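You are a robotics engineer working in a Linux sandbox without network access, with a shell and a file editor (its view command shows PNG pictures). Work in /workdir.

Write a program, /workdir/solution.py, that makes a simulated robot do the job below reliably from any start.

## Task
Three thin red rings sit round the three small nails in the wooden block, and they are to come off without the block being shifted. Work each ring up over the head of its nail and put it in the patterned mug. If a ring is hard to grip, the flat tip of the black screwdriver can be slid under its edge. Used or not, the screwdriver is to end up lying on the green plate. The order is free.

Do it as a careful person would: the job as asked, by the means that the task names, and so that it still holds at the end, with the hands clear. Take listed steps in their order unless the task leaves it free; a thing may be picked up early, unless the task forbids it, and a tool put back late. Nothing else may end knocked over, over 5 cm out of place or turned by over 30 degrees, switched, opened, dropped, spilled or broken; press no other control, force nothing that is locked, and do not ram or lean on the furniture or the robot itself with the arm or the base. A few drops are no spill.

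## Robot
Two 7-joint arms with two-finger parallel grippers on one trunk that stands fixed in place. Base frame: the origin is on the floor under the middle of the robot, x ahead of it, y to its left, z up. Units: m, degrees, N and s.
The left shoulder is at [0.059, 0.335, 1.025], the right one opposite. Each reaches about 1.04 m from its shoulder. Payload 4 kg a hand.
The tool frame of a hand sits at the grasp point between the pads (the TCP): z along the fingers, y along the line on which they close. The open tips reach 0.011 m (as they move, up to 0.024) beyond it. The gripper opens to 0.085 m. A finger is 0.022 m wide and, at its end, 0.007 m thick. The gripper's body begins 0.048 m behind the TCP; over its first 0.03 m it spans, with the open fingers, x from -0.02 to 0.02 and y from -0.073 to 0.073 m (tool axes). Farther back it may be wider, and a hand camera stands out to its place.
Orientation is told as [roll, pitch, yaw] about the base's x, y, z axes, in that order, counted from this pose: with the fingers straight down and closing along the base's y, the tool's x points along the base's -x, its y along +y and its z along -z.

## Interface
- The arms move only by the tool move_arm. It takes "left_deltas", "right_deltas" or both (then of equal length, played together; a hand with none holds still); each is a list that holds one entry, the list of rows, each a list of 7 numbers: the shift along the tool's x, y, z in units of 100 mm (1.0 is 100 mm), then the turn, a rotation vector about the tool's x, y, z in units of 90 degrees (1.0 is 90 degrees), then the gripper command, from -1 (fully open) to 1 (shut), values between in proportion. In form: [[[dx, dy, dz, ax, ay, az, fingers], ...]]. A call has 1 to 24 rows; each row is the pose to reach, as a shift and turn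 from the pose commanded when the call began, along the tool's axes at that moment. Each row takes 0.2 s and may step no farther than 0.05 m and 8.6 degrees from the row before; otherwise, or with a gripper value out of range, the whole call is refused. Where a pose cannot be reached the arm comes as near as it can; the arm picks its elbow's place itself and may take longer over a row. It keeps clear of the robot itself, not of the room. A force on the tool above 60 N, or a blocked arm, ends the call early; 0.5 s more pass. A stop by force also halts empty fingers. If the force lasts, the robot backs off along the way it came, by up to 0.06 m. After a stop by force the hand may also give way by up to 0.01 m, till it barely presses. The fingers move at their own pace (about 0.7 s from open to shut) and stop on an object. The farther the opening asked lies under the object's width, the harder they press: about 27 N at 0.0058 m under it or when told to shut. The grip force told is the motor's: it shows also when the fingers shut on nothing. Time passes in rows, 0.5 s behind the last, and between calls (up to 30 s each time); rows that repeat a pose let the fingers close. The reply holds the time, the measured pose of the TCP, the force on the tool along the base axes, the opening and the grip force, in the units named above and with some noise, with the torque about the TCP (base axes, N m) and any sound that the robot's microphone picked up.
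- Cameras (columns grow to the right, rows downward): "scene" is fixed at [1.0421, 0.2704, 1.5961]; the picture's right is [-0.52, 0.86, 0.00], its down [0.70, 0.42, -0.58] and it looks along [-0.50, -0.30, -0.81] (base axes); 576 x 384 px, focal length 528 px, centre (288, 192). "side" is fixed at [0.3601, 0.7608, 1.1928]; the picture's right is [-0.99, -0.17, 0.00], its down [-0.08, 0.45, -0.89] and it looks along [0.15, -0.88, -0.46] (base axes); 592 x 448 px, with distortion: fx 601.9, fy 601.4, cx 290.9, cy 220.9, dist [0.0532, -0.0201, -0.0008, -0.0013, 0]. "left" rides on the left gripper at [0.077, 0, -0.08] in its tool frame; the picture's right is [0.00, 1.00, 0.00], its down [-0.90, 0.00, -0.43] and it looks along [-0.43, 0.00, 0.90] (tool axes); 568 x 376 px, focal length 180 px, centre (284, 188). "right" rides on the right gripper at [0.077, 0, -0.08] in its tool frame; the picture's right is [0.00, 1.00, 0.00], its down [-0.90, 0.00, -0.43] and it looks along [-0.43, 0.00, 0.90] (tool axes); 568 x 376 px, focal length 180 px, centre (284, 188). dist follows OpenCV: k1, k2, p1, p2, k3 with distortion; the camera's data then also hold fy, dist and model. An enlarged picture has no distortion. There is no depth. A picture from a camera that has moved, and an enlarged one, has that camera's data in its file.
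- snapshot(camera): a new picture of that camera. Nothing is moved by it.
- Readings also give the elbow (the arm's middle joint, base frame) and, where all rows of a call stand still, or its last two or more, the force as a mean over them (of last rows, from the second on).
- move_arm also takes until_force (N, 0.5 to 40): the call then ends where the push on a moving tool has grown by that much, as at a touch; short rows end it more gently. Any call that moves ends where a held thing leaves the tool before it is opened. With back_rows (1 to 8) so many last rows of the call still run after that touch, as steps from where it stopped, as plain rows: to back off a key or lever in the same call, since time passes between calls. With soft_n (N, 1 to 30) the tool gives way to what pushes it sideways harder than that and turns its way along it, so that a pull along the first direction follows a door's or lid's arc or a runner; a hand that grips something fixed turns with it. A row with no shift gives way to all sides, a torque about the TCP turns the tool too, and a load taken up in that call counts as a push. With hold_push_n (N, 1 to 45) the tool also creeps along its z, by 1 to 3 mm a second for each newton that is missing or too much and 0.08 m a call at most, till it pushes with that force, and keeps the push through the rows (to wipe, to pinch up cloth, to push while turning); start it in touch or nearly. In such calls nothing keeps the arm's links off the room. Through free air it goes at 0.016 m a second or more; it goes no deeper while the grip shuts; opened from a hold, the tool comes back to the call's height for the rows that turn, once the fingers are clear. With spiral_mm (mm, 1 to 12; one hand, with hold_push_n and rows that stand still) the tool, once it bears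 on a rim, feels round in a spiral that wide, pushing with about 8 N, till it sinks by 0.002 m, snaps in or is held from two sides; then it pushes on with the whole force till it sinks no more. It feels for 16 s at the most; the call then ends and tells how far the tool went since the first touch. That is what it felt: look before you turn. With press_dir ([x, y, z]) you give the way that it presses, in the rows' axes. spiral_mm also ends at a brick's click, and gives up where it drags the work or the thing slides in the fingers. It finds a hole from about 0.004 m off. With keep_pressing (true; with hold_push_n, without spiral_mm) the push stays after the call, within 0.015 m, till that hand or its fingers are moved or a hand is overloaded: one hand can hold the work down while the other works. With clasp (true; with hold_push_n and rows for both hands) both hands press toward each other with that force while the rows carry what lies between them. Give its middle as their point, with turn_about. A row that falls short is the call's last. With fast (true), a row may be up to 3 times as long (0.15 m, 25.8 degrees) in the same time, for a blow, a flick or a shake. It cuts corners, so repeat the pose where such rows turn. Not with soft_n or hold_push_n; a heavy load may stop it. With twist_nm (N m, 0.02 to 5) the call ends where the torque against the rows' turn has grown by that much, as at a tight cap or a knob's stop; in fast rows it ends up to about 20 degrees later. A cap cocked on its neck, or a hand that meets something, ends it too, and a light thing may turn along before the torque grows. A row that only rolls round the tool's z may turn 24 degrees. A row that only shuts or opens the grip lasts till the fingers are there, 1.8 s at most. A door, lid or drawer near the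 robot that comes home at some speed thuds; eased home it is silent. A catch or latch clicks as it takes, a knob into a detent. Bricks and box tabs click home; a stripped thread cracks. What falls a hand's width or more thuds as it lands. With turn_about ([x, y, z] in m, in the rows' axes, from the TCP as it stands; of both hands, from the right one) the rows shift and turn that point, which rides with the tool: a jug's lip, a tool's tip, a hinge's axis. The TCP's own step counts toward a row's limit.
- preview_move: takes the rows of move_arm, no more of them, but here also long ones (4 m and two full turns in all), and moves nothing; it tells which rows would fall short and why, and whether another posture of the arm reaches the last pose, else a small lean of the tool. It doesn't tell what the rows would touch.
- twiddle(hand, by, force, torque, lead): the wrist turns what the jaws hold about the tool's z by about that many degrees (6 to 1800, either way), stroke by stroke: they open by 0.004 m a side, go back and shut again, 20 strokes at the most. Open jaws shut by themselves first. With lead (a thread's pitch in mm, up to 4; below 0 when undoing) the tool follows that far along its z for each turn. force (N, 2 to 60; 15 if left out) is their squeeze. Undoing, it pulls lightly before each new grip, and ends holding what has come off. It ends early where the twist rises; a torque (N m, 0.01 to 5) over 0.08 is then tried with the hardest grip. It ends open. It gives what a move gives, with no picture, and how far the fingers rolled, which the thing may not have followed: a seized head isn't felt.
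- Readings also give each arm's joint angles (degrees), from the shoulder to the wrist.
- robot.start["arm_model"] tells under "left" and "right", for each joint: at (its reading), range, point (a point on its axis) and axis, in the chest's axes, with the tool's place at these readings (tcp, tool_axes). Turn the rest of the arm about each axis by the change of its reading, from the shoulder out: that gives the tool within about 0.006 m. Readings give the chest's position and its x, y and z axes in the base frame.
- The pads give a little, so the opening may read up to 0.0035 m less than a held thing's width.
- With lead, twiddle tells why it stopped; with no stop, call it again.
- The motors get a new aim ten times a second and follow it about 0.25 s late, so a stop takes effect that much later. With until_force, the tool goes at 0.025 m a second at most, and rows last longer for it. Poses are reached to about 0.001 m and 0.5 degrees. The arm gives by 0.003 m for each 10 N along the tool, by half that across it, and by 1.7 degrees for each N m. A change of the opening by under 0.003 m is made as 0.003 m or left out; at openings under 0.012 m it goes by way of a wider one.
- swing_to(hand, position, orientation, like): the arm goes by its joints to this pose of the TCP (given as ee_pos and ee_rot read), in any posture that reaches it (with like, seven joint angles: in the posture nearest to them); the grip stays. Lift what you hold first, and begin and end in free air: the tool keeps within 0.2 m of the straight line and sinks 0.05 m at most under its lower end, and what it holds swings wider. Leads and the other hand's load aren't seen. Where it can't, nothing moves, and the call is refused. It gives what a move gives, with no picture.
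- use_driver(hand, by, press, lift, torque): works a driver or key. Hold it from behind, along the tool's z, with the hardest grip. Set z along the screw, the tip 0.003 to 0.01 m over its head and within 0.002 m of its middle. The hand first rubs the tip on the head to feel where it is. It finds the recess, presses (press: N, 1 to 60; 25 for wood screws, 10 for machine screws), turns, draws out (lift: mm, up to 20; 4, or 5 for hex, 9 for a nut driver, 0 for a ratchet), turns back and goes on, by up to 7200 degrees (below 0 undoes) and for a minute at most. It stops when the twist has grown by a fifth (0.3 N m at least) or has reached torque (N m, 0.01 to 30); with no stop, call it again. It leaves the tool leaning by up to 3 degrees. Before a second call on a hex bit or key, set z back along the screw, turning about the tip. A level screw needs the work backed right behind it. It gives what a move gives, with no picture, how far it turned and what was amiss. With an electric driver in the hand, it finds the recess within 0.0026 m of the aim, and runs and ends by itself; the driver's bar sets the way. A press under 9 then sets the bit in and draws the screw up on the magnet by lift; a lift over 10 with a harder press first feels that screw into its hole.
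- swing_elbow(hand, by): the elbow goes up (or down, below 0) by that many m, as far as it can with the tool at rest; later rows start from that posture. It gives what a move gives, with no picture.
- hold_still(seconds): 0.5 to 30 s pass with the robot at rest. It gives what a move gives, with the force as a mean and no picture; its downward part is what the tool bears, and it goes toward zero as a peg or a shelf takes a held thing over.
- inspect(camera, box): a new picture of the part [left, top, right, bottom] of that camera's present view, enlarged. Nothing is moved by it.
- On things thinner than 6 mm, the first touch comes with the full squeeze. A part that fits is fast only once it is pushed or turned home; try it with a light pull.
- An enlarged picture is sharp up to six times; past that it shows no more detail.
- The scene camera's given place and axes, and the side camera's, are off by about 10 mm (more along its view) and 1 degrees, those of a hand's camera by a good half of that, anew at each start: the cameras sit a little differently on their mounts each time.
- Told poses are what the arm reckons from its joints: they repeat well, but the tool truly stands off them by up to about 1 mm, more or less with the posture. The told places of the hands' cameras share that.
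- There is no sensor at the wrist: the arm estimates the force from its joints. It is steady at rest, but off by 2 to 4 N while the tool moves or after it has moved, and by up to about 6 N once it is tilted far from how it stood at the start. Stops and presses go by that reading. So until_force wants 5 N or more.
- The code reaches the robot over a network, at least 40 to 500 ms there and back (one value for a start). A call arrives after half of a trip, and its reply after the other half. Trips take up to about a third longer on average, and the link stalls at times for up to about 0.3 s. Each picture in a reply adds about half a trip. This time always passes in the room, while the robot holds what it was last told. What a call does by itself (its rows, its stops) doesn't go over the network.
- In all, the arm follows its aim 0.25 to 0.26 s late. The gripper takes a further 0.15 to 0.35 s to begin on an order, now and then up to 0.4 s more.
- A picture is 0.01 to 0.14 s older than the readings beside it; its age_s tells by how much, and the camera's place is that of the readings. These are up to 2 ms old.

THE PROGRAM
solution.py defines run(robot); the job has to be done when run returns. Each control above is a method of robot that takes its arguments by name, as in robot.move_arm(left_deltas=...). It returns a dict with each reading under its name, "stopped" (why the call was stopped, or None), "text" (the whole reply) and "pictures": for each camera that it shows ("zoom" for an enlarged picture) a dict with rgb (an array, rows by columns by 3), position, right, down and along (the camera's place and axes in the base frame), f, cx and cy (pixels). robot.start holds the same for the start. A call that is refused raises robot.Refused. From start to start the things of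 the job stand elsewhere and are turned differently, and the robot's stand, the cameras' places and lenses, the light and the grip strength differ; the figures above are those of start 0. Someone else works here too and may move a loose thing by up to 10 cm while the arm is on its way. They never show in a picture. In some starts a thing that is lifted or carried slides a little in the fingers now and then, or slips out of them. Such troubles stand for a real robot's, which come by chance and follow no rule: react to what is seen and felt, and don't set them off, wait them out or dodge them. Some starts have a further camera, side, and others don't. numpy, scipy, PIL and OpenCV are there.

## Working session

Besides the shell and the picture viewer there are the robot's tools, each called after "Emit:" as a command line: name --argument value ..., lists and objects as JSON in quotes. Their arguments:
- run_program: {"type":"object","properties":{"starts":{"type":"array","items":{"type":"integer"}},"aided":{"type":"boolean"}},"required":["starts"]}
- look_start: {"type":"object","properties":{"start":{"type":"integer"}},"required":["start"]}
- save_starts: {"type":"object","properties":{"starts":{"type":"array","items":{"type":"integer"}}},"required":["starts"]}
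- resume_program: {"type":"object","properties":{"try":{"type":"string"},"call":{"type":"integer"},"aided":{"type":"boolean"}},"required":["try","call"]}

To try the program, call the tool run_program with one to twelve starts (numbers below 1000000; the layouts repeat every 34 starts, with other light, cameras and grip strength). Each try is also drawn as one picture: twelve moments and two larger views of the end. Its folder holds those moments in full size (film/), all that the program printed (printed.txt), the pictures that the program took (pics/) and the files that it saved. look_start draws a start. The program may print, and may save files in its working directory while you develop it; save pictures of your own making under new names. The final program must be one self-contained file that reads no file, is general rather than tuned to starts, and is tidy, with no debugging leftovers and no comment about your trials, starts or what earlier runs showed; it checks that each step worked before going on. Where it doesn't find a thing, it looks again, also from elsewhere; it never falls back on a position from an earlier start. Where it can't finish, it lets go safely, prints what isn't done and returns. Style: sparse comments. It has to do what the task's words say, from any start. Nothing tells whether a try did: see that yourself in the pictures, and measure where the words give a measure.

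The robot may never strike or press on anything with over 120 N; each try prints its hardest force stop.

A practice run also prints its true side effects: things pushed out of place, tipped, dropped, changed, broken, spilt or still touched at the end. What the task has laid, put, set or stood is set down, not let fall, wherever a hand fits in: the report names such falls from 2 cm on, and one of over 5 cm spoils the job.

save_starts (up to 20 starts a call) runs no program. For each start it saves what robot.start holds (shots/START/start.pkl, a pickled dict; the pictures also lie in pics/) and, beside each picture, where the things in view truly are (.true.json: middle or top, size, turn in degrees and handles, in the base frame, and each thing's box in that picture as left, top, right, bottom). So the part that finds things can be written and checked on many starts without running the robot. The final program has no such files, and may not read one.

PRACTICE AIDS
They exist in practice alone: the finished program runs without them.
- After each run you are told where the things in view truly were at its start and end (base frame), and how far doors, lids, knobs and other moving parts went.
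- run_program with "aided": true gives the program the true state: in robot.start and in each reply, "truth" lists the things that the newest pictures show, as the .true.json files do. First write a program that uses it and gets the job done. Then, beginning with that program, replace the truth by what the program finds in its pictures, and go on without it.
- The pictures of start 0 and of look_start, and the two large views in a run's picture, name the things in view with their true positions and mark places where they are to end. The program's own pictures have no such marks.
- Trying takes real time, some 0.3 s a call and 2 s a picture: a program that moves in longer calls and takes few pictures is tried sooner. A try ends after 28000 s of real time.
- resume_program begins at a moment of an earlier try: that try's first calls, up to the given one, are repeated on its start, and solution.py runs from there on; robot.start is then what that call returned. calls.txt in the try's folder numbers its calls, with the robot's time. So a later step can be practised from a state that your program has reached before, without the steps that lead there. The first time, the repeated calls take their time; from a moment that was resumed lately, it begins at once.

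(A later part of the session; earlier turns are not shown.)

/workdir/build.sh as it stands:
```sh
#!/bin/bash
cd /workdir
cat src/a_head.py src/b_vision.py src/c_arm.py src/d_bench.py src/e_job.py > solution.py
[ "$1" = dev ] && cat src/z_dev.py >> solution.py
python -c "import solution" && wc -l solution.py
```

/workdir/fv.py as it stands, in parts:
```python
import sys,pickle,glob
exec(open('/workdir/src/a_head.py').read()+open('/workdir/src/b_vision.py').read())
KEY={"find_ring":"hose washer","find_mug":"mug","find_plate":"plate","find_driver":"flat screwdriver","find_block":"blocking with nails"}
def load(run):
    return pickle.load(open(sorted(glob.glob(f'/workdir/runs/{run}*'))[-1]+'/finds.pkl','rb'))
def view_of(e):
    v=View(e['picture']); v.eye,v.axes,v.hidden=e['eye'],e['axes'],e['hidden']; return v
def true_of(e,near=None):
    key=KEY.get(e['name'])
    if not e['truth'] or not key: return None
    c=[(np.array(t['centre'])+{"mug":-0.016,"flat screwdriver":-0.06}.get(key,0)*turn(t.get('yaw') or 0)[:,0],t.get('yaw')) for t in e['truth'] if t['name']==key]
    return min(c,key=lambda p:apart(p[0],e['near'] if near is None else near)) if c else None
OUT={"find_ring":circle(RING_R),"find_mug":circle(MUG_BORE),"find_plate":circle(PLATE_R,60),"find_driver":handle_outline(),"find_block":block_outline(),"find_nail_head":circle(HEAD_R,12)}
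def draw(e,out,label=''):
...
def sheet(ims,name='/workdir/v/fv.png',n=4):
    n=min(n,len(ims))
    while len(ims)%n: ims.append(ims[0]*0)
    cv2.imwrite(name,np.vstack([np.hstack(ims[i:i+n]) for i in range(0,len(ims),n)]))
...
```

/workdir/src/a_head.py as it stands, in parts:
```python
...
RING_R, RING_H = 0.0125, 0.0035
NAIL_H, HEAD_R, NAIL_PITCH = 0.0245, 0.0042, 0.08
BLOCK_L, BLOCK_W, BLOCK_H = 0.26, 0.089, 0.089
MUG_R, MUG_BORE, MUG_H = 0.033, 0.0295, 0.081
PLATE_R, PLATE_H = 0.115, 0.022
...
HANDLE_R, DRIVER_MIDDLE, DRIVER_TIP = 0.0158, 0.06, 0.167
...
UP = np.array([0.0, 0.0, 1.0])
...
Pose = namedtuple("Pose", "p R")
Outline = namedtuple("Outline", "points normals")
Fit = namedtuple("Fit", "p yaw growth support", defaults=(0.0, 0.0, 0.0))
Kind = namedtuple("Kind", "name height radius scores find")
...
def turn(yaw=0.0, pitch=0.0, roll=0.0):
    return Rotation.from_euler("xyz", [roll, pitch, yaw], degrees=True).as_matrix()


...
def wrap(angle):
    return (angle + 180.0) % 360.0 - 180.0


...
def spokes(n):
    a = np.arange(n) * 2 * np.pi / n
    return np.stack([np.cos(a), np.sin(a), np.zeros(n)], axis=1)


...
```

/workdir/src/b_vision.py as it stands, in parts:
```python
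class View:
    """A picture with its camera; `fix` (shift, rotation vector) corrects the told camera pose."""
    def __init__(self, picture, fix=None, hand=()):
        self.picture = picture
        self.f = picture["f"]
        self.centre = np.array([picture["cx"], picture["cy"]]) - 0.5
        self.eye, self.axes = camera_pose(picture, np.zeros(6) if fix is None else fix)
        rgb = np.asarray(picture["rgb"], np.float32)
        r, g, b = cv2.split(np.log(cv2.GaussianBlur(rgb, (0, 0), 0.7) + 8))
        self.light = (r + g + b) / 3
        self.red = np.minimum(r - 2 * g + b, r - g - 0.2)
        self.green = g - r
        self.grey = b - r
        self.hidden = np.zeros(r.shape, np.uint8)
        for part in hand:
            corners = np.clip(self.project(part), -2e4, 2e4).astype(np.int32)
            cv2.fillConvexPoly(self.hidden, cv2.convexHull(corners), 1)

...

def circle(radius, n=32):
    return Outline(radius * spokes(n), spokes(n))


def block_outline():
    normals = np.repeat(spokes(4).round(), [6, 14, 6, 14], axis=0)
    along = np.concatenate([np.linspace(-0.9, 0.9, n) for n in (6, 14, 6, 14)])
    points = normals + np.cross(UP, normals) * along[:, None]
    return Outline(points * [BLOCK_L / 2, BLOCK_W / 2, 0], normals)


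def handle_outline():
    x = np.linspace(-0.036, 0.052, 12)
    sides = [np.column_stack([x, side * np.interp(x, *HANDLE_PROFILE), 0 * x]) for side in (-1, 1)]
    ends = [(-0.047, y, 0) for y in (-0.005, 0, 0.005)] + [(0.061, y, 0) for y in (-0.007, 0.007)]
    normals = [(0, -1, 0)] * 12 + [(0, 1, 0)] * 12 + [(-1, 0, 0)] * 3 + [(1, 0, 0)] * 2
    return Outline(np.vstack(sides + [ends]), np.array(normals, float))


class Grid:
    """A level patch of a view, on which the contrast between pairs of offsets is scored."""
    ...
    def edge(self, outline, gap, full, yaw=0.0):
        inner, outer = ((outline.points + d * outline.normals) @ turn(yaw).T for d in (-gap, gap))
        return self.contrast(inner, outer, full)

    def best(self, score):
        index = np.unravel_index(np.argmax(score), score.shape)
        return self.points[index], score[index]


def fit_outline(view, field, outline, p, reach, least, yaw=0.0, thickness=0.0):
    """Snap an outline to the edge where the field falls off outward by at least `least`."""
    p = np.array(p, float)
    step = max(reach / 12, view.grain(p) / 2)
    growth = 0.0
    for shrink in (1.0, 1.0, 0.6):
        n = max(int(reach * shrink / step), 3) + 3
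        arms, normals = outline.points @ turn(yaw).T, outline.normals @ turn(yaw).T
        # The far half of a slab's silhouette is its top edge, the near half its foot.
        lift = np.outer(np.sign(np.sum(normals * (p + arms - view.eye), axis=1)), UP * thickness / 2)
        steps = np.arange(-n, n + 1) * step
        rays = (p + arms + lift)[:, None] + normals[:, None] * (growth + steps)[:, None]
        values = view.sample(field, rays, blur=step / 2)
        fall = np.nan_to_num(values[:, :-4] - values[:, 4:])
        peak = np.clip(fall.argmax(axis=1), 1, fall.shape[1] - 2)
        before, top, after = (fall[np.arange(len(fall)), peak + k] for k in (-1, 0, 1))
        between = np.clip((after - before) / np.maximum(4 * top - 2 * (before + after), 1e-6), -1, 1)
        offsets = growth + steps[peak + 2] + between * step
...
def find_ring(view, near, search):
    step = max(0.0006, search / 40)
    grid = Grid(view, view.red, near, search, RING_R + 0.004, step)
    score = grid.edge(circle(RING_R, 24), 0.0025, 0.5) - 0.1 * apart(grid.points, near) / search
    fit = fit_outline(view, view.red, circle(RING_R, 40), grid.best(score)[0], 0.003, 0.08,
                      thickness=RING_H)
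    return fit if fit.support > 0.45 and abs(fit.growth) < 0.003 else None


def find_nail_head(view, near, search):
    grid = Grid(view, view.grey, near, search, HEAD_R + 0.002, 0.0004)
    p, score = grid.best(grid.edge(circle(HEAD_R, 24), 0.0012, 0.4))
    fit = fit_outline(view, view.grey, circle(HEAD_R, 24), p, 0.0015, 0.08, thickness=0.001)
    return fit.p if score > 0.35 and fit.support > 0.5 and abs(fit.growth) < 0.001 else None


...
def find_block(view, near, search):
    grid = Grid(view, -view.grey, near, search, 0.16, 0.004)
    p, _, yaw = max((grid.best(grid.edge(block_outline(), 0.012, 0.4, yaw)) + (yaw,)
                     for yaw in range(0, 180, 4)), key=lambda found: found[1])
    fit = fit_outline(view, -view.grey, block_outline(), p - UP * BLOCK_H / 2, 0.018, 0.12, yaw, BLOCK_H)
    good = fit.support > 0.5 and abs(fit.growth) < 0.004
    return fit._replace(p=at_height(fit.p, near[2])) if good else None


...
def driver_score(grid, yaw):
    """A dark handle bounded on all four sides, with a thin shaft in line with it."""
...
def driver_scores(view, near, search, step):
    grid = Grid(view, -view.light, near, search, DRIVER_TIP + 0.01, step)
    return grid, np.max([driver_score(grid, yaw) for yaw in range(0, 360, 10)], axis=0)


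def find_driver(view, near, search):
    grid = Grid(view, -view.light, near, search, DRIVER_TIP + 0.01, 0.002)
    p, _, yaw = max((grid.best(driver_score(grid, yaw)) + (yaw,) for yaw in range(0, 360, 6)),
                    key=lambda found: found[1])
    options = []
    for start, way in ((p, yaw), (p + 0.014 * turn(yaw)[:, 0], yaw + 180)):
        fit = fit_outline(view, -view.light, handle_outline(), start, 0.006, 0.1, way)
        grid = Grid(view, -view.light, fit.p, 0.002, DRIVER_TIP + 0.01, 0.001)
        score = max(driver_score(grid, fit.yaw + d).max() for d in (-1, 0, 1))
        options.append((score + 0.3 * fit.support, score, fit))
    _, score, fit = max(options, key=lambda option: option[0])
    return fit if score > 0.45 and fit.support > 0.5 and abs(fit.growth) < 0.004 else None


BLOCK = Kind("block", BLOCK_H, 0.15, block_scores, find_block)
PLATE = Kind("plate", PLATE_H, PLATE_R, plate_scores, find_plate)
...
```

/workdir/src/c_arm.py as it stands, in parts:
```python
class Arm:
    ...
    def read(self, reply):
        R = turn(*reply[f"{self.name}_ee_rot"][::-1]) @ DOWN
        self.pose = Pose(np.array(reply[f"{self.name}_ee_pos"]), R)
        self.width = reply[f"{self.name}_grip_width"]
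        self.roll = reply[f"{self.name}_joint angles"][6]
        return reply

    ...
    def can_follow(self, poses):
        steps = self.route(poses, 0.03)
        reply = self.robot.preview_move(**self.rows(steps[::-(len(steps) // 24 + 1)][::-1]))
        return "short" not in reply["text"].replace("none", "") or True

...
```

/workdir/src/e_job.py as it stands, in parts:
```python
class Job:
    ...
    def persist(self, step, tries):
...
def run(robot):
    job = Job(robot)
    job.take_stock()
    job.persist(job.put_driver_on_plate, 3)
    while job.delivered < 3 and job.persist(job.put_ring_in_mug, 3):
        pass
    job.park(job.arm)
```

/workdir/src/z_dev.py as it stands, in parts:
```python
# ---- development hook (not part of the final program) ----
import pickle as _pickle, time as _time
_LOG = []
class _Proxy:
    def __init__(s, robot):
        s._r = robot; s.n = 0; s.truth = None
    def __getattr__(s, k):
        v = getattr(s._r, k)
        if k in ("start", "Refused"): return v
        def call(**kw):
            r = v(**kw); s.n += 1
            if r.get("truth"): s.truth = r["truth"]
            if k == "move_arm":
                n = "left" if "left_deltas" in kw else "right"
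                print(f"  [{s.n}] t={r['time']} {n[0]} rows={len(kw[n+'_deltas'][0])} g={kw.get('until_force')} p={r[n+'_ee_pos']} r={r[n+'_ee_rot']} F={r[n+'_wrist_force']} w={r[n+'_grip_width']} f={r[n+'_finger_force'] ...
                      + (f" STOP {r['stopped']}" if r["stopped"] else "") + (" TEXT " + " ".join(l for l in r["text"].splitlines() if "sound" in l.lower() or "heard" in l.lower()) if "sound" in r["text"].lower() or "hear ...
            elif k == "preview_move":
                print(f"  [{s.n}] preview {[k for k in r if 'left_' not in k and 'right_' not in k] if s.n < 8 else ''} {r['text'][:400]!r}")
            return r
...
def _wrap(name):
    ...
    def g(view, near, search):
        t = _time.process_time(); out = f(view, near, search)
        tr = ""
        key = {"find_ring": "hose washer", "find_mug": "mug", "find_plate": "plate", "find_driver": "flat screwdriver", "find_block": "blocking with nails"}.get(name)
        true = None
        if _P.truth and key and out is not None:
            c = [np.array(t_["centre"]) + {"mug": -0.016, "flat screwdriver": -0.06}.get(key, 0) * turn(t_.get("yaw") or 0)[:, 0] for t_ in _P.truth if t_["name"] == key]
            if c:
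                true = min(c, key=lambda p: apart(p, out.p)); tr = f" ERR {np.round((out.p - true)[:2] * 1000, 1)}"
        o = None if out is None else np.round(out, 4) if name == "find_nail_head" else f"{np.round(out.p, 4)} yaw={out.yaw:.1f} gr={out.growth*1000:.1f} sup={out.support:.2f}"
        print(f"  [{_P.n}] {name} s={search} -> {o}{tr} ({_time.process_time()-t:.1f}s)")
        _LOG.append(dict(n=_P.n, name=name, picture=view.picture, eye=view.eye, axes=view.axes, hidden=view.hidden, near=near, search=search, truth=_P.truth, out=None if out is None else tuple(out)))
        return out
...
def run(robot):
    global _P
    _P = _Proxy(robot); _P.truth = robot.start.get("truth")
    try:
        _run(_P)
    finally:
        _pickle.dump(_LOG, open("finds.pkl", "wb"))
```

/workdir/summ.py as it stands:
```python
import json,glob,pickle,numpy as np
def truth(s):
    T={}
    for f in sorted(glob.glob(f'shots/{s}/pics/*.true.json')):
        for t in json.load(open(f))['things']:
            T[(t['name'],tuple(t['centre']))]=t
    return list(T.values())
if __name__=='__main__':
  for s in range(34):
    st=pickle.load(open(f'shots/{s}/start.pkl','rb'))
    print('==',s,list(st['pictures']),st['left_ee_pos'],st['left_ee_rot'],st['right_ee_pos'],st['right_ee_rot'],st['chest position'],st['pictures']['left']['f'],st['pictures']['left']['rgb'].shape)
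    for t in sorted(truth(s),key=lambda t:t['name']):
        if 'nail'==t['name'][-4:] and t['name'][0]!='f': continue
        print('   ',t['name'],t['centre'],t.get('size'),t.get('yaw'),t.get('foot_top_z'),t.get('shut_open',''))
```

Emit:
run_program --starts '[0,9]' --aided true

```text
start 0: the program ran to its end; ended at 175 s after 121 calls; force stops 0; side effects: none; picture: runs/010_start0/film.png
truly, at the start (base frame, m): hose washer middle [0.516, 0.134, 0.749], turned -135.0 degrees; mug middle [0.578, 0.236, 0.698], turned -143.0 degrees; hose washer middle [0.573, 0.078, 0.749], turned -135.0 degrees; hose washer middle [0.629, 0.021, 0.749], turned -90.0 degrees; flat screwdriver middle [0.476, 0.033, 0.673], turned -37.0 degrees; plate middle [0.765, -0.185, 0.669], turned 171.0 degrees; first nail middle [0.516, 0.134, 0.761], slid to 0.0 (shut 0.0, open 0.022); third nail middle [0.629, 0.021, 0.761], slid to 0.0 (shut 0.0, open 0.022); second nail middle [0.573, 0.078, 0.761], slid to 0.0 (shut 0.0, open 0.022); blocking with nails middle [0.573, 0.078, 0.702], turned -135.0 degrees; kettle lid middle [0.834, 0.416, 0.873], turned to -0.0 degrees (shut 0.0, open 82.0); kettle switch middle [0.724, 0.41, 0.696], turned to 0.0 degrees (shut 0.0, open 14.0)
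truly, at the end (base frame, m): hose washer middle [0.516, 0.134, 0.749], turned -135.0 degrees; mug middle [0.578, 0.236, 0.698], turned -143.0 degrees; hose washer middle [0.573, 0.078, 0.749], turned -135.0 degrees; hose washer middle [0.629, 0.022, 0.749], turned -90.0 degrees; flat screwdriver middle [0.46, 0.023, 0.673], turned -36.0 degrees; plate middle [0.765, -0.185, 0.669], turned 171.0 degrees; first nail middle [0.516, 0.135, 0.761], slid to -0.0 (shut 0.0, open 0.022); second nail middle [0.573, 0.078, 0.761], slid to -0.0 (shut 0.0, open 0.022); blocking with nails middle [0.573, 0.078, 0.702], turned -135.0 degrees; third nail middle [0.629, 0.021, 0.761], slid to -0.0 (shut 0.0, open 0.022); plywood board middle [0.799, 0.163, 0.649], turned -135.0 degrees
truly, parts that move: first nail slides from 0 (shut) to 22 (open) mm: 0 at the start, 0 to 0 on the way, -0 at the end; third nail slides from 0 (shut) to 22 (open) mm: 0 at the start, 0 to 0 on the way, -0 at the end; second nail slides from 0 (shut) to 22 (open) mm: 0 at the start, 0 to 0 on the way, -0 at the end; kettle lid turns from 0 (shut) to 82 (open) degrees: -0 at the start, -0 to -0 on the way, -0 at the end; kettle switch turns from 0 (shut) to 14 (open) degrees: 0 at the start, 0 to 0 on the way, 0 at the end; microwave time dial turns from 0 (shut) to 330 (open) degrees: -0 at the start, -0 to -0 on the way, -0 at the end
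0 0 0.0125 25.3 [0.4274 0.0675 0.6846] [(0.0338, 26.6), (0.0338, None), (0.0338, None), (0.0338, None), (0.0338, None), (0.0338, None)] 
    [0.476, 0.033, 0.673] -37.0 [0.474, 0.031, 0.703] 0 [0.687, 0.719] [0.475, 0.031, 0.703] 0 [0.687, 0.719]
1 -0.007 0.0125 47.4 [0.4222 0.0726 0.6851] [(0.0346, 27.0), (0.0338, None), (0.0338, None), (0.0338, None), (0.0338, None), (0.0338, None)] 
    [0.476, 0.034, 0.673] -36.0 [0.474, 0.032, 0.704] 1 [0.688, 0.72] [0.475, 0.031, 0.703] 1 [0.687, 0.719]
2 0.007 0.0125 69.1 [0.432  0.0644 0.6851] [(0.0338, 26.8), (0.0338, None), (0.0338, None), (0.0338, None), (0.0338, None), (0.0338, None)] 
    [0.476, 0.034, 0.673] -36.0 [0.475, 0.032, 0.703] 0 [0.687, 0.718] [0.475, 0.032, 0.703] 0 [0.687, 0.719]
3 -0.014 0.0125 91.1 [0.4142 0.0755 0.6851] [(0.0338, 26.5), (0.0338, None), (0.0338, None), (0.0338, None), (0.0338, None), (0.0338, None)] 
    [0.476, 0.034, 0.673] -35.0 [0.475, 0.032, 0.703] 2 [0.687, 0.719] [0.474, 0.032, 0.703] 2 [0.687, 0.719]
4 0.014 0.0125 112.0 [0.4364 0.0594 0.6847] [(0.0335, 26.8), (0.0, 'stopped in row 4 (right hand): the held thing left the tool; the commanded pose is now the measured one'), (0.0, None), (0.0, None), (0.0, None), (0.0, None)] 
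    [0.476, 0.035, 0.673] -34.0 [0.475, 0.035, 0.673] 0 [0.658, 0.689] [0.475, 0.035, 0.673] 0 [0.658, 0.689]
5 0 0.005 133.8 [0.4208 0.061  0.6926] [(0.0328, 26.5), (0.0328, None), (0.0328, None), (0.0328, None), (0.032, None), (0.032, None)] 
    [0.471, 0.03, 0.673] -34.0 [0.47, 0.027, 0.703] 22 [0.682, 0.724] [0.47, 0.027, 0.696] 19 [0.666, 0.726]
6 -0.007 0.0125 155.8 [0.413  0.0649 0.684 ] [(0.0328, 26.9), (0.0328, None), (0.0328, None), (0.0328, None), (0.0328, None), (0.0328, None)] 
    [0.469, 0.029, 0.673] -34.0 [0.467, 0.026, 0.703] 21 [0.683, 0.724] [0.468, 0.025, 0.702] 21 [0.681, 0.723]
7 0 0.0125 175.1 [0.4191 0.0605 0.6845] [(0.0328, 26.9), (0.0328, None), (0.0, 'STOP'), (0.0, None), (0.0, None), (0.0, None)] 
    [0.469, 0.028, 0.673] -34.0 [0.464, 0.028, 0.673] 0 [0.658, 0.689] [0.464, 0.028, 0.673] 0 [0.658, 0.689]

start 9: the program ran to its end; ended at 186 s after 121 calls; force stops 0; side effects: none; picture: runs/010_start9/film.png
truly, at the start (base frame, m): hose washer middle [0.445, 0.134, 0.749], turned -135.0 degrees; mug middle [0.52, 0.228, 0.698], turned 15.0 degrees; hose washer middle [0.502, 0.078, 0.749], turned -135.0 degrees; hose washer middle [0.559, 0.021, 0.749], turned -90.0 degrees; flat screwdriver middle [0.354, 0.018, 0.673], turned 141.0 degrees; plate middle [0.736, -0.134, 0.669], turned -138.0 degrees; first nail middle [0.445, 0.134, 0.761], slid to 0.0 (shut 0.0, open 0.022); third nail middle [0.559, 0.021, 0.761], slid to 0.0 (shut 0.0, open 0.022); second nail middle [0.502, 0.078, 0.761], slid to 0.0 (shut 0.0, open 0.022); kettle lid middle [0.763, 0.416, 0.873], turned to -0.0 degrees (shut 0.0, open 82.0); blocking with nails middle [0.502, 0.078, 0.702], turned -135.0 degrees; kettle switch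 middle [0.653, 0.41, 0.696], turned to 0.0 degrees (shut 0.0, open 14.0); kettle middle [0.751, 0.391, 0.772], turned -115.0 degrees
truly, at the end (base frame, m): hose washer middle [0.445, 0.134, 0.749], turned -135.0 degrees; mug middle [0.52, 0.228, 0.698], turned 15.0 degrees; hose washer middle [0.502, 0.078, 0.749], turned -135.0 degrees; hose washer middle [0.559, 0.021, 0.749], turned -90.0 degrees; flat screwdriver middle [0.351, 0.018, 0.673], turned 139.0 degrees; plate middle [0.736, -0.133, 0.669], turned -138.0 degrees; second nail middle [0.502, 0.078, 0.761], slid to -0.0 (shut 0.0, open 0.022); first nail middle [0.445, 0.134, 0.761], slid to -0.0 (shut 0.0, open 0.022); third nail middle [0.559, 0.021, 0.761], slid to -0.0 (shut 0.0, open 0.022); blocking with nails middle [0.502, 0.078, 0.702], turned -135.0 degrees; kettle lid middle [0.763, 0.416, 0.873], turned to -0.0 degrees (shut 0.0, open 82.0); plywood board middle [0.728, 0.163, 0.649], turned -135.0 degrees; kettle switch middle [0.653, 0.41, 0.696], turned to 0.0 degrees (shut 0.0, open 14.0)
truly, parts that move: first nail slides from 0 (shut) to 22 (open) mm: 0 at the start, 0 to 0 on the way, -0 at the end; third nail slides from 0 (shut) to 22 (open) mm: 0 at the start, 0 to 0 on the way, -0 at the end; second nail slides from 0 (shut) to 22 (open) mm: 0 at the start, 0 to 0 on the way, -0 at the end; kettle lid turns from 0 (shut) to 82 (open) degrees: -0 at the start, -0 to -0 on the way, -0 at the end; kettle switch turns from 0 (shut) to 14 (open) degrees: 0 at the start, 0 to 0 on the way, 0 at the end
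0 0 0.0125 25.6 [ 0.3996 -0.0209  0.6845] [(0.0327, 32.8), (0.0327, None), (0.0327, None), (0.0327, None), (0.0327, None), (0.0327, None)] 
    [0.354, 0.018, 0.673] 141.0 [0.352, 0.016, 0.703] 0 [0.688, 0.719] [0.352, 0.016, 0.703] 0 [0.687, 0.719]
1 -0.007 0.0125 49.0 [ 0.4039 -0.0246  0.6851] [(0.0327, 32.5), (0.0327, None), (0.0327, None), (0.0327, None), (0.0327, None), (0.0327, None)] 
    [0.353, 0.019, 0.673] 140.0 [0.351, 0.016, 0.703] 0 [0.687, 0.719] [0.351, 0.016, 0.704] 0 [0.688, 0.719]
2 0.007 0.0125 71.8 [ 0.3931 -0.0164  0.6848] [(0.0323, 32.1), (0.0323, None), (0.0323, None), (0.0323, None), (0.0323, None), (0.0323, None)] 
    [0.353, 0.019, 0.673] 140.0 [0.351, 0.016, 0.703] 1 [0.687, 0.719] [0.352, 0.017, 0.703] 1 [0.687, 0.719]
3 -0.014 0.0125 94.6 [ 0.4092 -0.0308  0.6842] [(0.0323, 32.5), (0.0323, None), (0.0323, None), (0.0323, None), (0.0323, None), (0.0323, None)] 
    [0.353, 0.018, 0.673] 140.0 [0.352, 0.015, 0.704] 1 [0.688, 0.72] [0.351, 0.015, 0.703] 1 [0.687, 0.719]
4 0.014 0.0125 117.2 [ 0.3879 -0.0133  0.6851] [(0.0323, 32.7), (0.0323, None), (0.0323, None), (0.0323, None), (0.0323, None), (0.0323, None)] 
    [0.353, 0.017, 0.673] 140.0 [0.351, 0.016, 0.703] 1 [0.688, 0.719] [0.351, 0.016, 0.703] 1 [0.686, 0.719]
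5 0 0.005 139.6 [ 0.397  -0.023   0.6927] [(0.0323, 33.0), (0.0323, None), (0.0323, None), (0.0323, None), (0.0323, None), (0.0323, None)] 
    [0.353, 0.018, 0.673] 139.0 [0.351, 0.016, 0.703] 0 [0.688, 0.719] [0.351, 0.015, 0.704] 0 [0.688, 0.719]
6 -0.007 0.0125 162.5 [ 0.4024 -0.027   0.685 ] [(0.0323, 32.6), (0.0323, None), (0.0323, None), (0.0323, None), (0.0323, None), (0.0323, None)] 
    [0.352, 0.018, 0.673] 139.0 [0.351, 0.015, 0.703] 1 [0.687, 0.719] [0.35, 0.015, 0.703] 1 [0.687, 0.719]
7 0 0.0125 185.5 [ 0.3963 -0.0238  0.6848] [(0.0327, 32.9), (0.0327, None), (0.0327, None), (0.0327, None), (0.0327, None), (0.0327, None)] 
    [0.352, 0.017, 0.673] 139.0 [0.35, 0.015, 0.703] 0 [0.688, 0.719] [0.349, 0.014, 0.703] 0 [0.688, 0.719]
```

```bash
cd /workdir && cat > t6.py <<'EOF'
from fv import *
L=load('009_')
for e in L:
    if e['name']!='find_driver': continue
    view=view_of(e);near=e['near'];search=e['search']
    grid = Grid(view, -view.light, near, search, DRIVER_TIP + 0.01, 0.002)
    r=sorted((grid.best(driver_score(grid, yaw)) + (yaw,) for yaw in range(0, 360, 6)),key=lambda f:-f[1])[:4]
    t=true_of(e)
    print(e['n'],[(np.round((p-t[0])[:2]*1000),round(float(s),2),y) for p,s,y in r],t[1])
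    p,_,yaw=r[0]
    for start, way in ((p, yaw), (p + 0.014 * turn(yaw)[:, 0], yaw + 180)):
        fit = fit_outline(view, -view.light, handle_outline(), start, 0.006, 0.1, way)
        print('    ',np.round((fit.p-t[0])[:2]*1000),np.round(fit[1:],4))
EOF
python t6.py
```

```text
19 [(array([ 2., -2.]), 0.8, 324), (array([-12.,   4.]), 0.78, 318), (array([-0., -2.]), 0.74, 330), (array([-0., -2.]), 0.71, 336)] -37.0
     [-2.  0.] [ 3.226516e+02 -6.000000e-04  9.310000e-01]
     [ 8. -7.] [ 5.085769e+02 -1.400000e-03  5.862000e-01]
26 [(array([ -8., -14.]), 0.79, 324), (array([-14.,  10.]), 0.76, 312), (array([-10.,   2.]), 0.76, 318), (array([-10., -10.]), 0.71, 330)] -37.0
     [-19. -14.] [ 3.243733e+02 -7.000000e-04  3.448000e-01]
     [ -4. -25.] [ 4.998508e+02 -5.000000e-04  2.759000e-01]
27 [(array([ -8., -14.]), 0.78, 324), (array([ -4., -18.]), 0.74, 138), (array([-14.,  10.]), 0.73, 312), (array([-10.,   2.]), 0.73, 318)] -37.0
     [-13. -17.] [ 3.25509e+02 -5.00000e-04  5.17200e-01]
     [  3. -27.] [5.053338e+02 8.000000e-04 3.793000e-01]
35 [(array([ 1., -1.]), 0.81, 324), (array([-3.,  1.]), 0.75, 330), (array([-1., -1.]), 0.74, 336), (array([-7., -1.]), 0.73, 318)] -37.0
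     [-2.  1.] [ 3.228227e+02 -6.000000e-04  9.310000e-01]
     [ 8. -7.] [ 5.086769e+02 -1.200000e-03  5.517000e-01]
42 [(array([-10.,   3.]), 0.79, 318), (array([-10., -11.]), 0.77, 324), (array([-12.,   9.]), 0.74, 312), (array([-10.,  -9.]), 0.71, 330)] -37.0
     [-4.  4.] [ 3.221557e+02 -2.000000e-04  9.655000e-01]
     [ 7. -4.] [ 5.081376e+02 -4.000000e-04  5.862000e-01]
55 [(array([-10.,   3.]), 0.87, 318), (array([-0., -1.]), 0.87, 324), (array([ 6., -7.]), 0.79, 144), (array([-0., -1.]), 0.78, 330)] -33.0
     [-2. -1.] [3.254514e+02 1.000000e-04 7.931000e-01]
     [ 6. -8.] [5.014303e+02 2.000000e-04 4.138000e-01]
62 [(array([-6.,  3.]), 0.92, 324), (array([-10.,   5.]), 0.89, 318), (array([-8., -5.]), 0.86, 330), (array([-6., -1.]), 0.8, 342)] -33.0
     [-6.  4.] [3.242248e+02 2.000000e-04 8.966000e-01]
     [ 5. -4.] [5.077736e+02 0.000000e+00 4.483000e-01]
```

```bash
cd /workdir && python - <<'EOF'
s=open('src/a_head.py').read()
s=s.replace('Outline = namedtuple("Outline", "points normals")','Outline = namedtuple("Outline", "points normals thickness")')
s=s.replace('0.033, 0.0295, 0.081','0.034, 0.0308, 0.081')
open('src/a_head.py','w').write(s)
s=open('src/b_vision.py').read()
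s=s.replace('''def circle(radius, n=32):
    return Outline(radius * spokes(n), spokes(n))''','''def circle(radius, n=32, thickness=0.0):
    return Outline(radius * spokes(n), spokes(n), thickness)''')
s=s.replace("return Outline(points * [BLOCK_L / 2, BLOCK_W / 2, 0], normals)","return Outline(points * [BLOCK_L / 2, BLOCK_W / 2, 0], normals, BLOCK_H)")
s=s.replace("return Outline(np.vstack(sides + [ends]), np.array(normals, float))","return Outline(np.vstack(sides + [ends]), np.array(normals, float), np.repeat([0.006, 0.02], [24, 5]))")
s=s.replace("def fit_outline(view, field, outline, p, reach, least, yaw=0.0, thickness=0.0):","def fit_outline(view, field, outline, p, reach, least, yaw=0.0):")
s=s.replace("lift = np.outer(np.sign(np.sum(normals * (p + arms - view.eye), axis=1)), UP * thickness / 2)","lift = np.outer(np.sign(np.sum(normals * (p + arms - view.eye), axis=1)) * outline.thickness / 2, UP)")
s=s.replace('''circle(RING_R, 40), grid.best(score)[0], 0.003, 0.08,
                      thickness=RING_H)''','''circle(RING_R, 40, RING_H), grid.best(score)[0], 0.003, 0.08)''')
s=s.replace("circle(HEAD_R, 24), p, 0.0015, 0.08, thickness=0.001)","circle(HEAD_R, 24, 0.001), p, 0.0015, 0.08)")
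s=s.replace("0.018, 0.12, yaw, BLOCK_H)","0.018, 0.12, yaw)")
a=s.index('def find_driver('); b=s.index('BLOCK = Kind(')
s=s[:a]+'''def find_driver(view, near, search):
    grid, handle = Grid(view, -view.light, near, search, DRIVER_TIP + 0.01, 0.002), handle_outline()
    p, score, yaw = max((grid.best(driver_score(grid, yaw) + grid.edge(handle, 0.003, 0.3, yaw)) + (yaw,)
                         for yaw in range(0, 360, 3)), key=lambda found: found[1])
    fit = fit_outline(view, -view.light, handle, p, 0.005, 0.1, yaw)
    return fit if score > 1.0 and fit.support > 0.6 and abs(fit.growth) < 0.003 else None


'''+s[b:]
open('src/b_vision.py','w').write(s)
s=open('src/c_arm.py').read()
s=s.replace('''return "short" not in reply["text"].replace("none", "") or True''','''return "every row is in reach" in reply["text"]''')
open('src/c_arm.py','w').write(s)
s=open('src/e_job.py').read()
s=s.replace("job.persist(job.put_driver_on_plate, 3)","job.persist(job.put_driver_on_plate, 6)").replace("job.persist(job.put_ring_in_mug, 3)","job.persist(job.put_ring_in_mug, 6)")
open('src/e_job.py','w').write(s)
s=open('src/z_dev.py').read()
s=s.replace('''                print(f"  [{s.n}] preview {[k for k in r if 'left_' not in k and 'right_' not in k] if s.n < 8 else ''} {r['text'][:400]!r}")''','''                if "every row is in" not in r["text"]: print(f"  [{s.n}] preview {r['text'][:500]!r}")''')
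s=s.replace('''        print(f"  [{_P.n}] {name} s=''','''        if _sys._getframe(1).f_code.co_name != "calibrate" or out is None: print(f"  [{_P.n}] {name} s=''').replace("import pickle as _pickle, time as _time","import pickle as _pickle, time as _time, sys as _sys")
s=s.replace('''(f" STOP {r['stopped']}" if r["stopped"] else "")''','''(f" STOP {r['stopped'].replace('the force on the tool changed by as much as was asked', 'touch').split(';')[0]}" if r["stopped"] else "")''')
s=s.replace('''        _pickle.dump(_LOG, open("finds.pkl", "wb"))''','''        _pickle.dump(_LOG, open("finds.pkl", "wb"))
        print(("." * 99 + "\\n") * 0, end="")''')
open('src/z_dev.py','w').write(s)
EOF
cat > ev.py <<'EOF'
# re-run one finder on the logged pictures: ev.py name run-prefix...
from fv import *
import time
name='find_'+sys.argv[1]; ims=[]; rows=[]
for pre in sys.argv[2:]:
  for d in sorted(glob.glob(f'runs/{pre}*')):
    try: L=pickle.load(open(d+'/finds.pkl','rb'))
    except Exception: continue
    for e in L:
        if e['name']!=name: continue
        out=globals()[name](view_of(e),e['near'],e['search']); t=true_of(e,None if out is None or name=='find_nail_head' else out.p)
        lab=d[5:].replace('start','')
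        if name=='find_nail_head':
            if out is None: print(lab,e['n'],None); ims.append(draw(e,out,lab))
            continue
        if t is None: 
            if out is None: ims.append(draw(e,out,lab)); print(lab,e['n'],'None, no truth')
            else: rows.append([0,out.support,out.growth*1000])
            continue
        inside=np.abs(t[0]-e['near'])[:2].max()<e['search']
        if out is None:
            if inside: print(lab,e['n'],e['search'],'MISS'); ims.append(draw(e,out,lab))
        else:
            err=((out.p-t[0])@turn(t[1] if name=='find_driver' else 0))[:2]*1000
            rows.append([norm(err),out.support,out.growth*1000])
            if norm(err)>{'find_plate':9,'find_driver':4,'find_block':6}.get(name,3.2) or name=='find_driver' and abs(wrap(out.yaw-t[1]))>4:
                print(lab,e['n'],e['search'],'ERR',err.round(1),round(wrap(out.yaw-t[1])),np.round(out[2:],4)); ims.append(draw(e,out,lab))
rows=np.array(rows)
if len(rows): print(len(rows),'err/support/growth percentiles 0 5 50 95 100\n',np.percentile(rows,[0,5,50,95,100],axis=0).round(2).T)
if ims: sheet(ims[:12])
EOF
python ev.py driver 009_; python ev.py mug 009_;python ev.py plate 009_; python ev.py ring 009_; ./build.sh dev
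```

```text
009_0 27 0.13 MISS
6 err/support/growth percentiles 0 5 50 95 100
 [[ 0.39  0.45  1.39  2.2   2.23]
 [ 0.79  0.82  0.9   0.96  0.97]
 [-0.81 -0.81 -0.69 -0.2  -0.12]]
3 err/support/growth percentiles 0 5 50 95 100
 [[0.55 0.6  0.99 2.07 2.19]
 [0.65 0.65 0.67 0.74 0.75]
 [0.18 0.19 0.32 0.38 0.39]]
3 err/support/growth percentiles 0 5 50 95 100
 [[ 5.58  5.58  5.59  5.78  5.8 ]
 [ 0.45  0.5   0.9   0.91  0.92]
 [-0.32 -0.31 -0.27 -0.2  -0.19]]
009_0 16 0.03 ERR [-3.4  2.1] 90 [-0.001  0.975]
009_0 16 0.03 ERR [-3.3  1. ] 135 [-5.00e-04  8.75e-01]
009_0 16 0.03 ERR [-0.6  3.3] 135 [-3.e-04  1.e+00]
009_0 16 0.03 ERR [2.  2.8] 135 [-7.00e-04  9.75e-01]
009_0 85 0.03 ERR [-0.7 -3.2] 135 [-3.e-04  1.e+00]
009_0 85 0.03 ERR [ 3.5 -1.6] 135 [-2.e-04  9.e-01]
009_0 85 0.03 ERR [ 3.9 -1.6] 90 [-5.e-04  9.e-01]
009_0 85 0.03 ERR [3.6 1.7] 135 [-2.00e-04  8.75e-01]
009_0 85 0.03 ERR [4.1 1.6] 90 [-2.00e-04  9.25e-01]
42 err/support/growth percentiles 0 5 50 95 100
 [[ 0.33  0.53  1.88  4.05  4.38]
 [ 0.52  0.64  0.9   1.    1.  ]
 [-0.99 -0.74 -0.29  0.13  0.54]]
1106 solution.py
```

```bash
cd /workdir && cat > t6.py <<'EOF'
from fv import *
L=load(sys.argv[1])
for e in L:
    if e['name']!='find_driver' or (sys.argv[2:] and str(e['n']) not in sys.argv[2:]): continue
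    view=view_of(e);near=e['near'];search=e['search']
    grid = Grid(view, -view.light, near, search, DRIVER_TIP + 0.01, 0.002);handle=handle_outline()
    r=sorted((grid.best(driver_score(grid, yaw)+grid.edge(handle, 0.003, 0.3, yaw)) + (yaw,) for yaw in range(0, 360, 3)),key=lambda f:-f[1])[:4]
    t=true_of(e)
    print(e['n'],[(np.round((p-t[0])[:2]*1000),round(float(s),2),y) for p,s,y in r],t[1])
    p,_,yaw=r[0]
    fit = fit_outline(view, -view.light, handle_outline(), p, 0.005, 0.1, yaw)
    print('    ',np.round((fit.p-t[0])[:2]*1000),np.round(fit[1:],4))
EOF
python t6.py 009_ 26 27
```

```text
26 [(array([0., 0.]), 1.56, 321), (array([ -6., -20.]), 1.53, 327), (array([ 0., -2.]), 1.45, 324), (array([-6.,  2.]), 1.44, 315)] -37.0
     [-1.  1.] [ 3.222197e+02 -8.000000e-04  9.310000e-01]
27 [(array([ -6., -20.]), 1.48, 327), (array([0., 0.]), 1.46, 321), (array([-6.,  2.]), 1.46, 315), (array([ -8., -14.]), 1.42, 324)] -37.0
     [  2. -27.] [ 3.272254e+02 -9.000000e-04  5.172000e-01]
```

```bash
cd /workdir && cat > t7.py <<'EOF'
from fv import *
e=[e for e in load('009_') if e['n']==26][0]
view=view_of(e);near=e['near']
grid = Grid(view, -view.light, near, 0.03, DRIVER_TIP + 0.01, 0.002);handle=handle_outline()
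im=np.nan_to_num((-grid.values-3.3)/2.2*255).clip(0,255).astype(np.uint8)[60:150,60:150]
a=driver_score(grid,324);b=grid.edge(handle,0.003,0.3,324)
f=lambda x:cv2.resize((x.clip(0,1)*255).astype(np.uint8),(450,450),interpolation=0)
cv2.imwrite('v/t7.png',np.hstack([cv2.resize(im,(450,450),interpolation=0),f(a),f(b)]))
print(a.max(),b.max())
EOF
python t7.py
```

```text
0.7851303 0.91405094
```

View /workdir/v/t7.png

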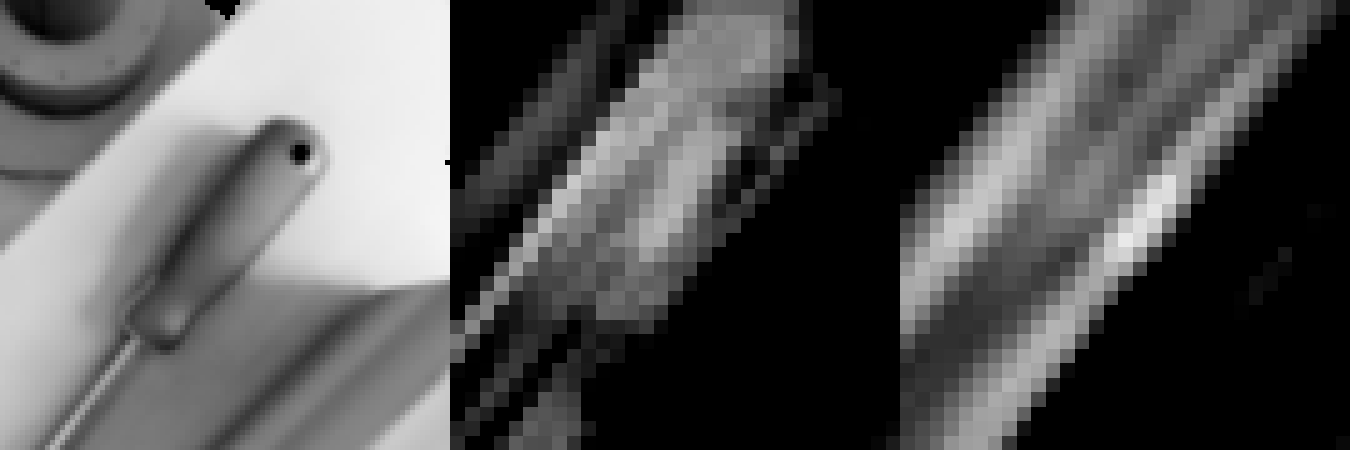

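```bash
cd /workdir && cat > t7.py <<'EOF'
from fv import *
from summ import truth
import os
def patch(view,near,half=0.09):
    out=[]
    for fld,lo,hi in ((view.light,-1.2,0.6),(view.grey,-0.3,0.3),(view.light-5*view.grey,-2,1)):
        g=Grid(view,fld,near,half,0.0,0.0012); v=g.values; v=v-np.nanmedian(v)
        out.append(np.nan_to_num((v-lo)/(hi-lo)*255).clip(0,255).astype(np.uint8))
    return np.vstack(out)
ims=[patch(view_of(e),e['near']) for e in load('009_') if e['n'] in (19,26)]
for s in (1,3,4,8,12,16,26,33,49,65):
    st=pickle.load(open(f'shots/{s}/start.pkl','rb'))
    t=[t for t in truth(s) if t['name']=='flat screwdriver'][0]
    ims.append(patch(View(st['pictures']['right']),np.array(t['centre'])-0.04*turn(t['yaw'])[:,0]))
cv2.imwrite('v/t7.png',np.hstack(ims))
EOF
python t7.py
```

```text
(no output)
```

View /workdir/v/t7.png

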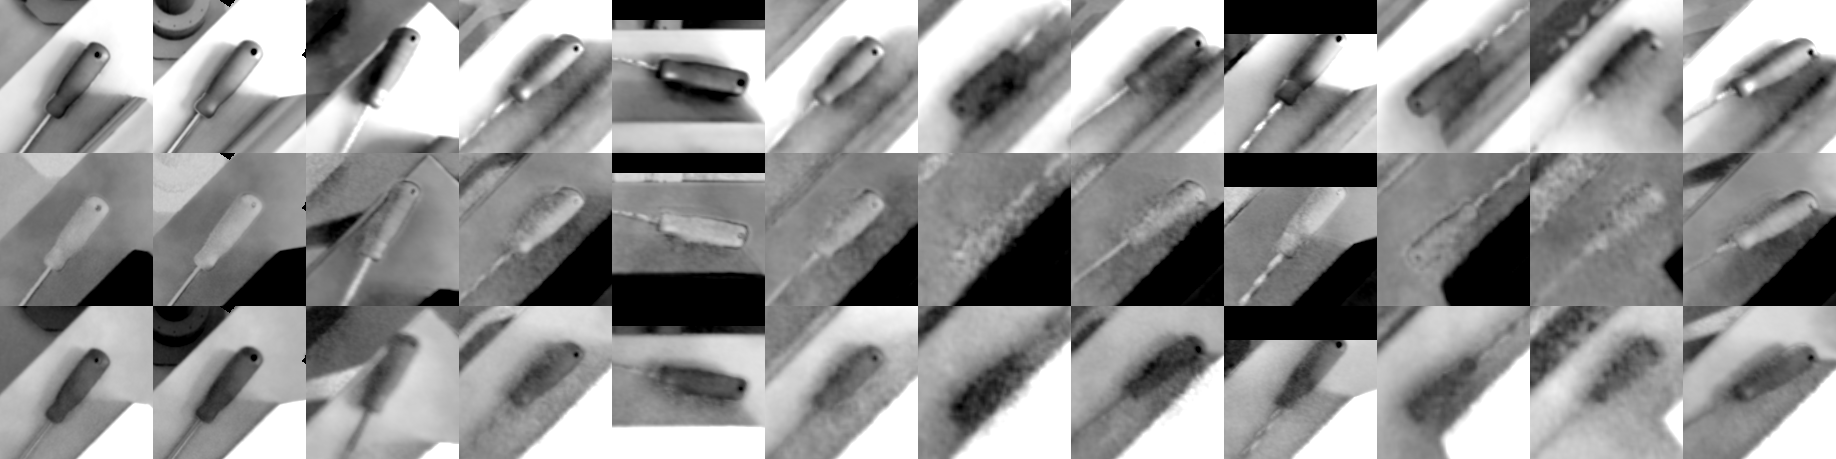

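```bash
cd /workdir && python - <<'EOF'
s=open('src/b_vision.py').read()
s=s.replace('''        self.grey = b - r
''','''        self.grey = b - r
        self.black = 3 * self.grey - self.light
''')
s=s.replace("grid = Grid(view, -view.light, near, search, DRIVER_TIP + 0.01, step)","grid = Grid(view, view.black, near, search, DRIVER_TIP + 0.01, step)")
s=s.replace("Grid(view, -view.light, near, search, DRIVER_TIP + 0.01, 0.002), handle_outline()","Grid(view, view.black, near, search, DRIVER_TIP + 0.01, 0.002), handle_outline()")
s=s.replace("fit = fit_outline(view, -view.light, handle, p, 0.005, 0.1, yaw)","fit = fit_outline(view, view.black, handle, p, 0.005, 0.1, yaw)")
open('src/b_vision.py','w').write(s)
s=open('src/z_dev.py').read()
s=s.replace('''_LOG = []
''','''_LOG = []
import builtins as _b
_F = None
def print(*a, **k):
    global _F
    if _F is None: _F = open("log.txt", "w")
    _b.print(*a, **k, file=_F, flush=True)
    if a and isinstance(a[0], str) and a[0][:1].isupper(): _b.print(f"[{_P.n}]", a[0][:150])
''').replace('''        print(("." * 99 + "\\n") * 0, end="")''','')
open('src/z_dev.py','w').write(s)
EOF
python ev.py driver 009_; python t3.py 2>&1 | awk -F'|' '{printf "%s%s%s%s;", substr($1,1,4), $2,$3,$4}' | tr ';' '\n' | grep BAD; ./build.sh dev
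```

```text
009_0 62 0.02 ERR [-8.4 -0.4] -3 [-0.      0.7586]
7 err/support/growth percentiles 0 5 50 95 100
 [[ 0.37  0.39  0.58  6.59  8.44]
 [ 0.76  0.76  0.83  0.83  0.83]
 [-0.72 -0.7  -0.35 -0.05 -0.01]]
1114 solution.py
```

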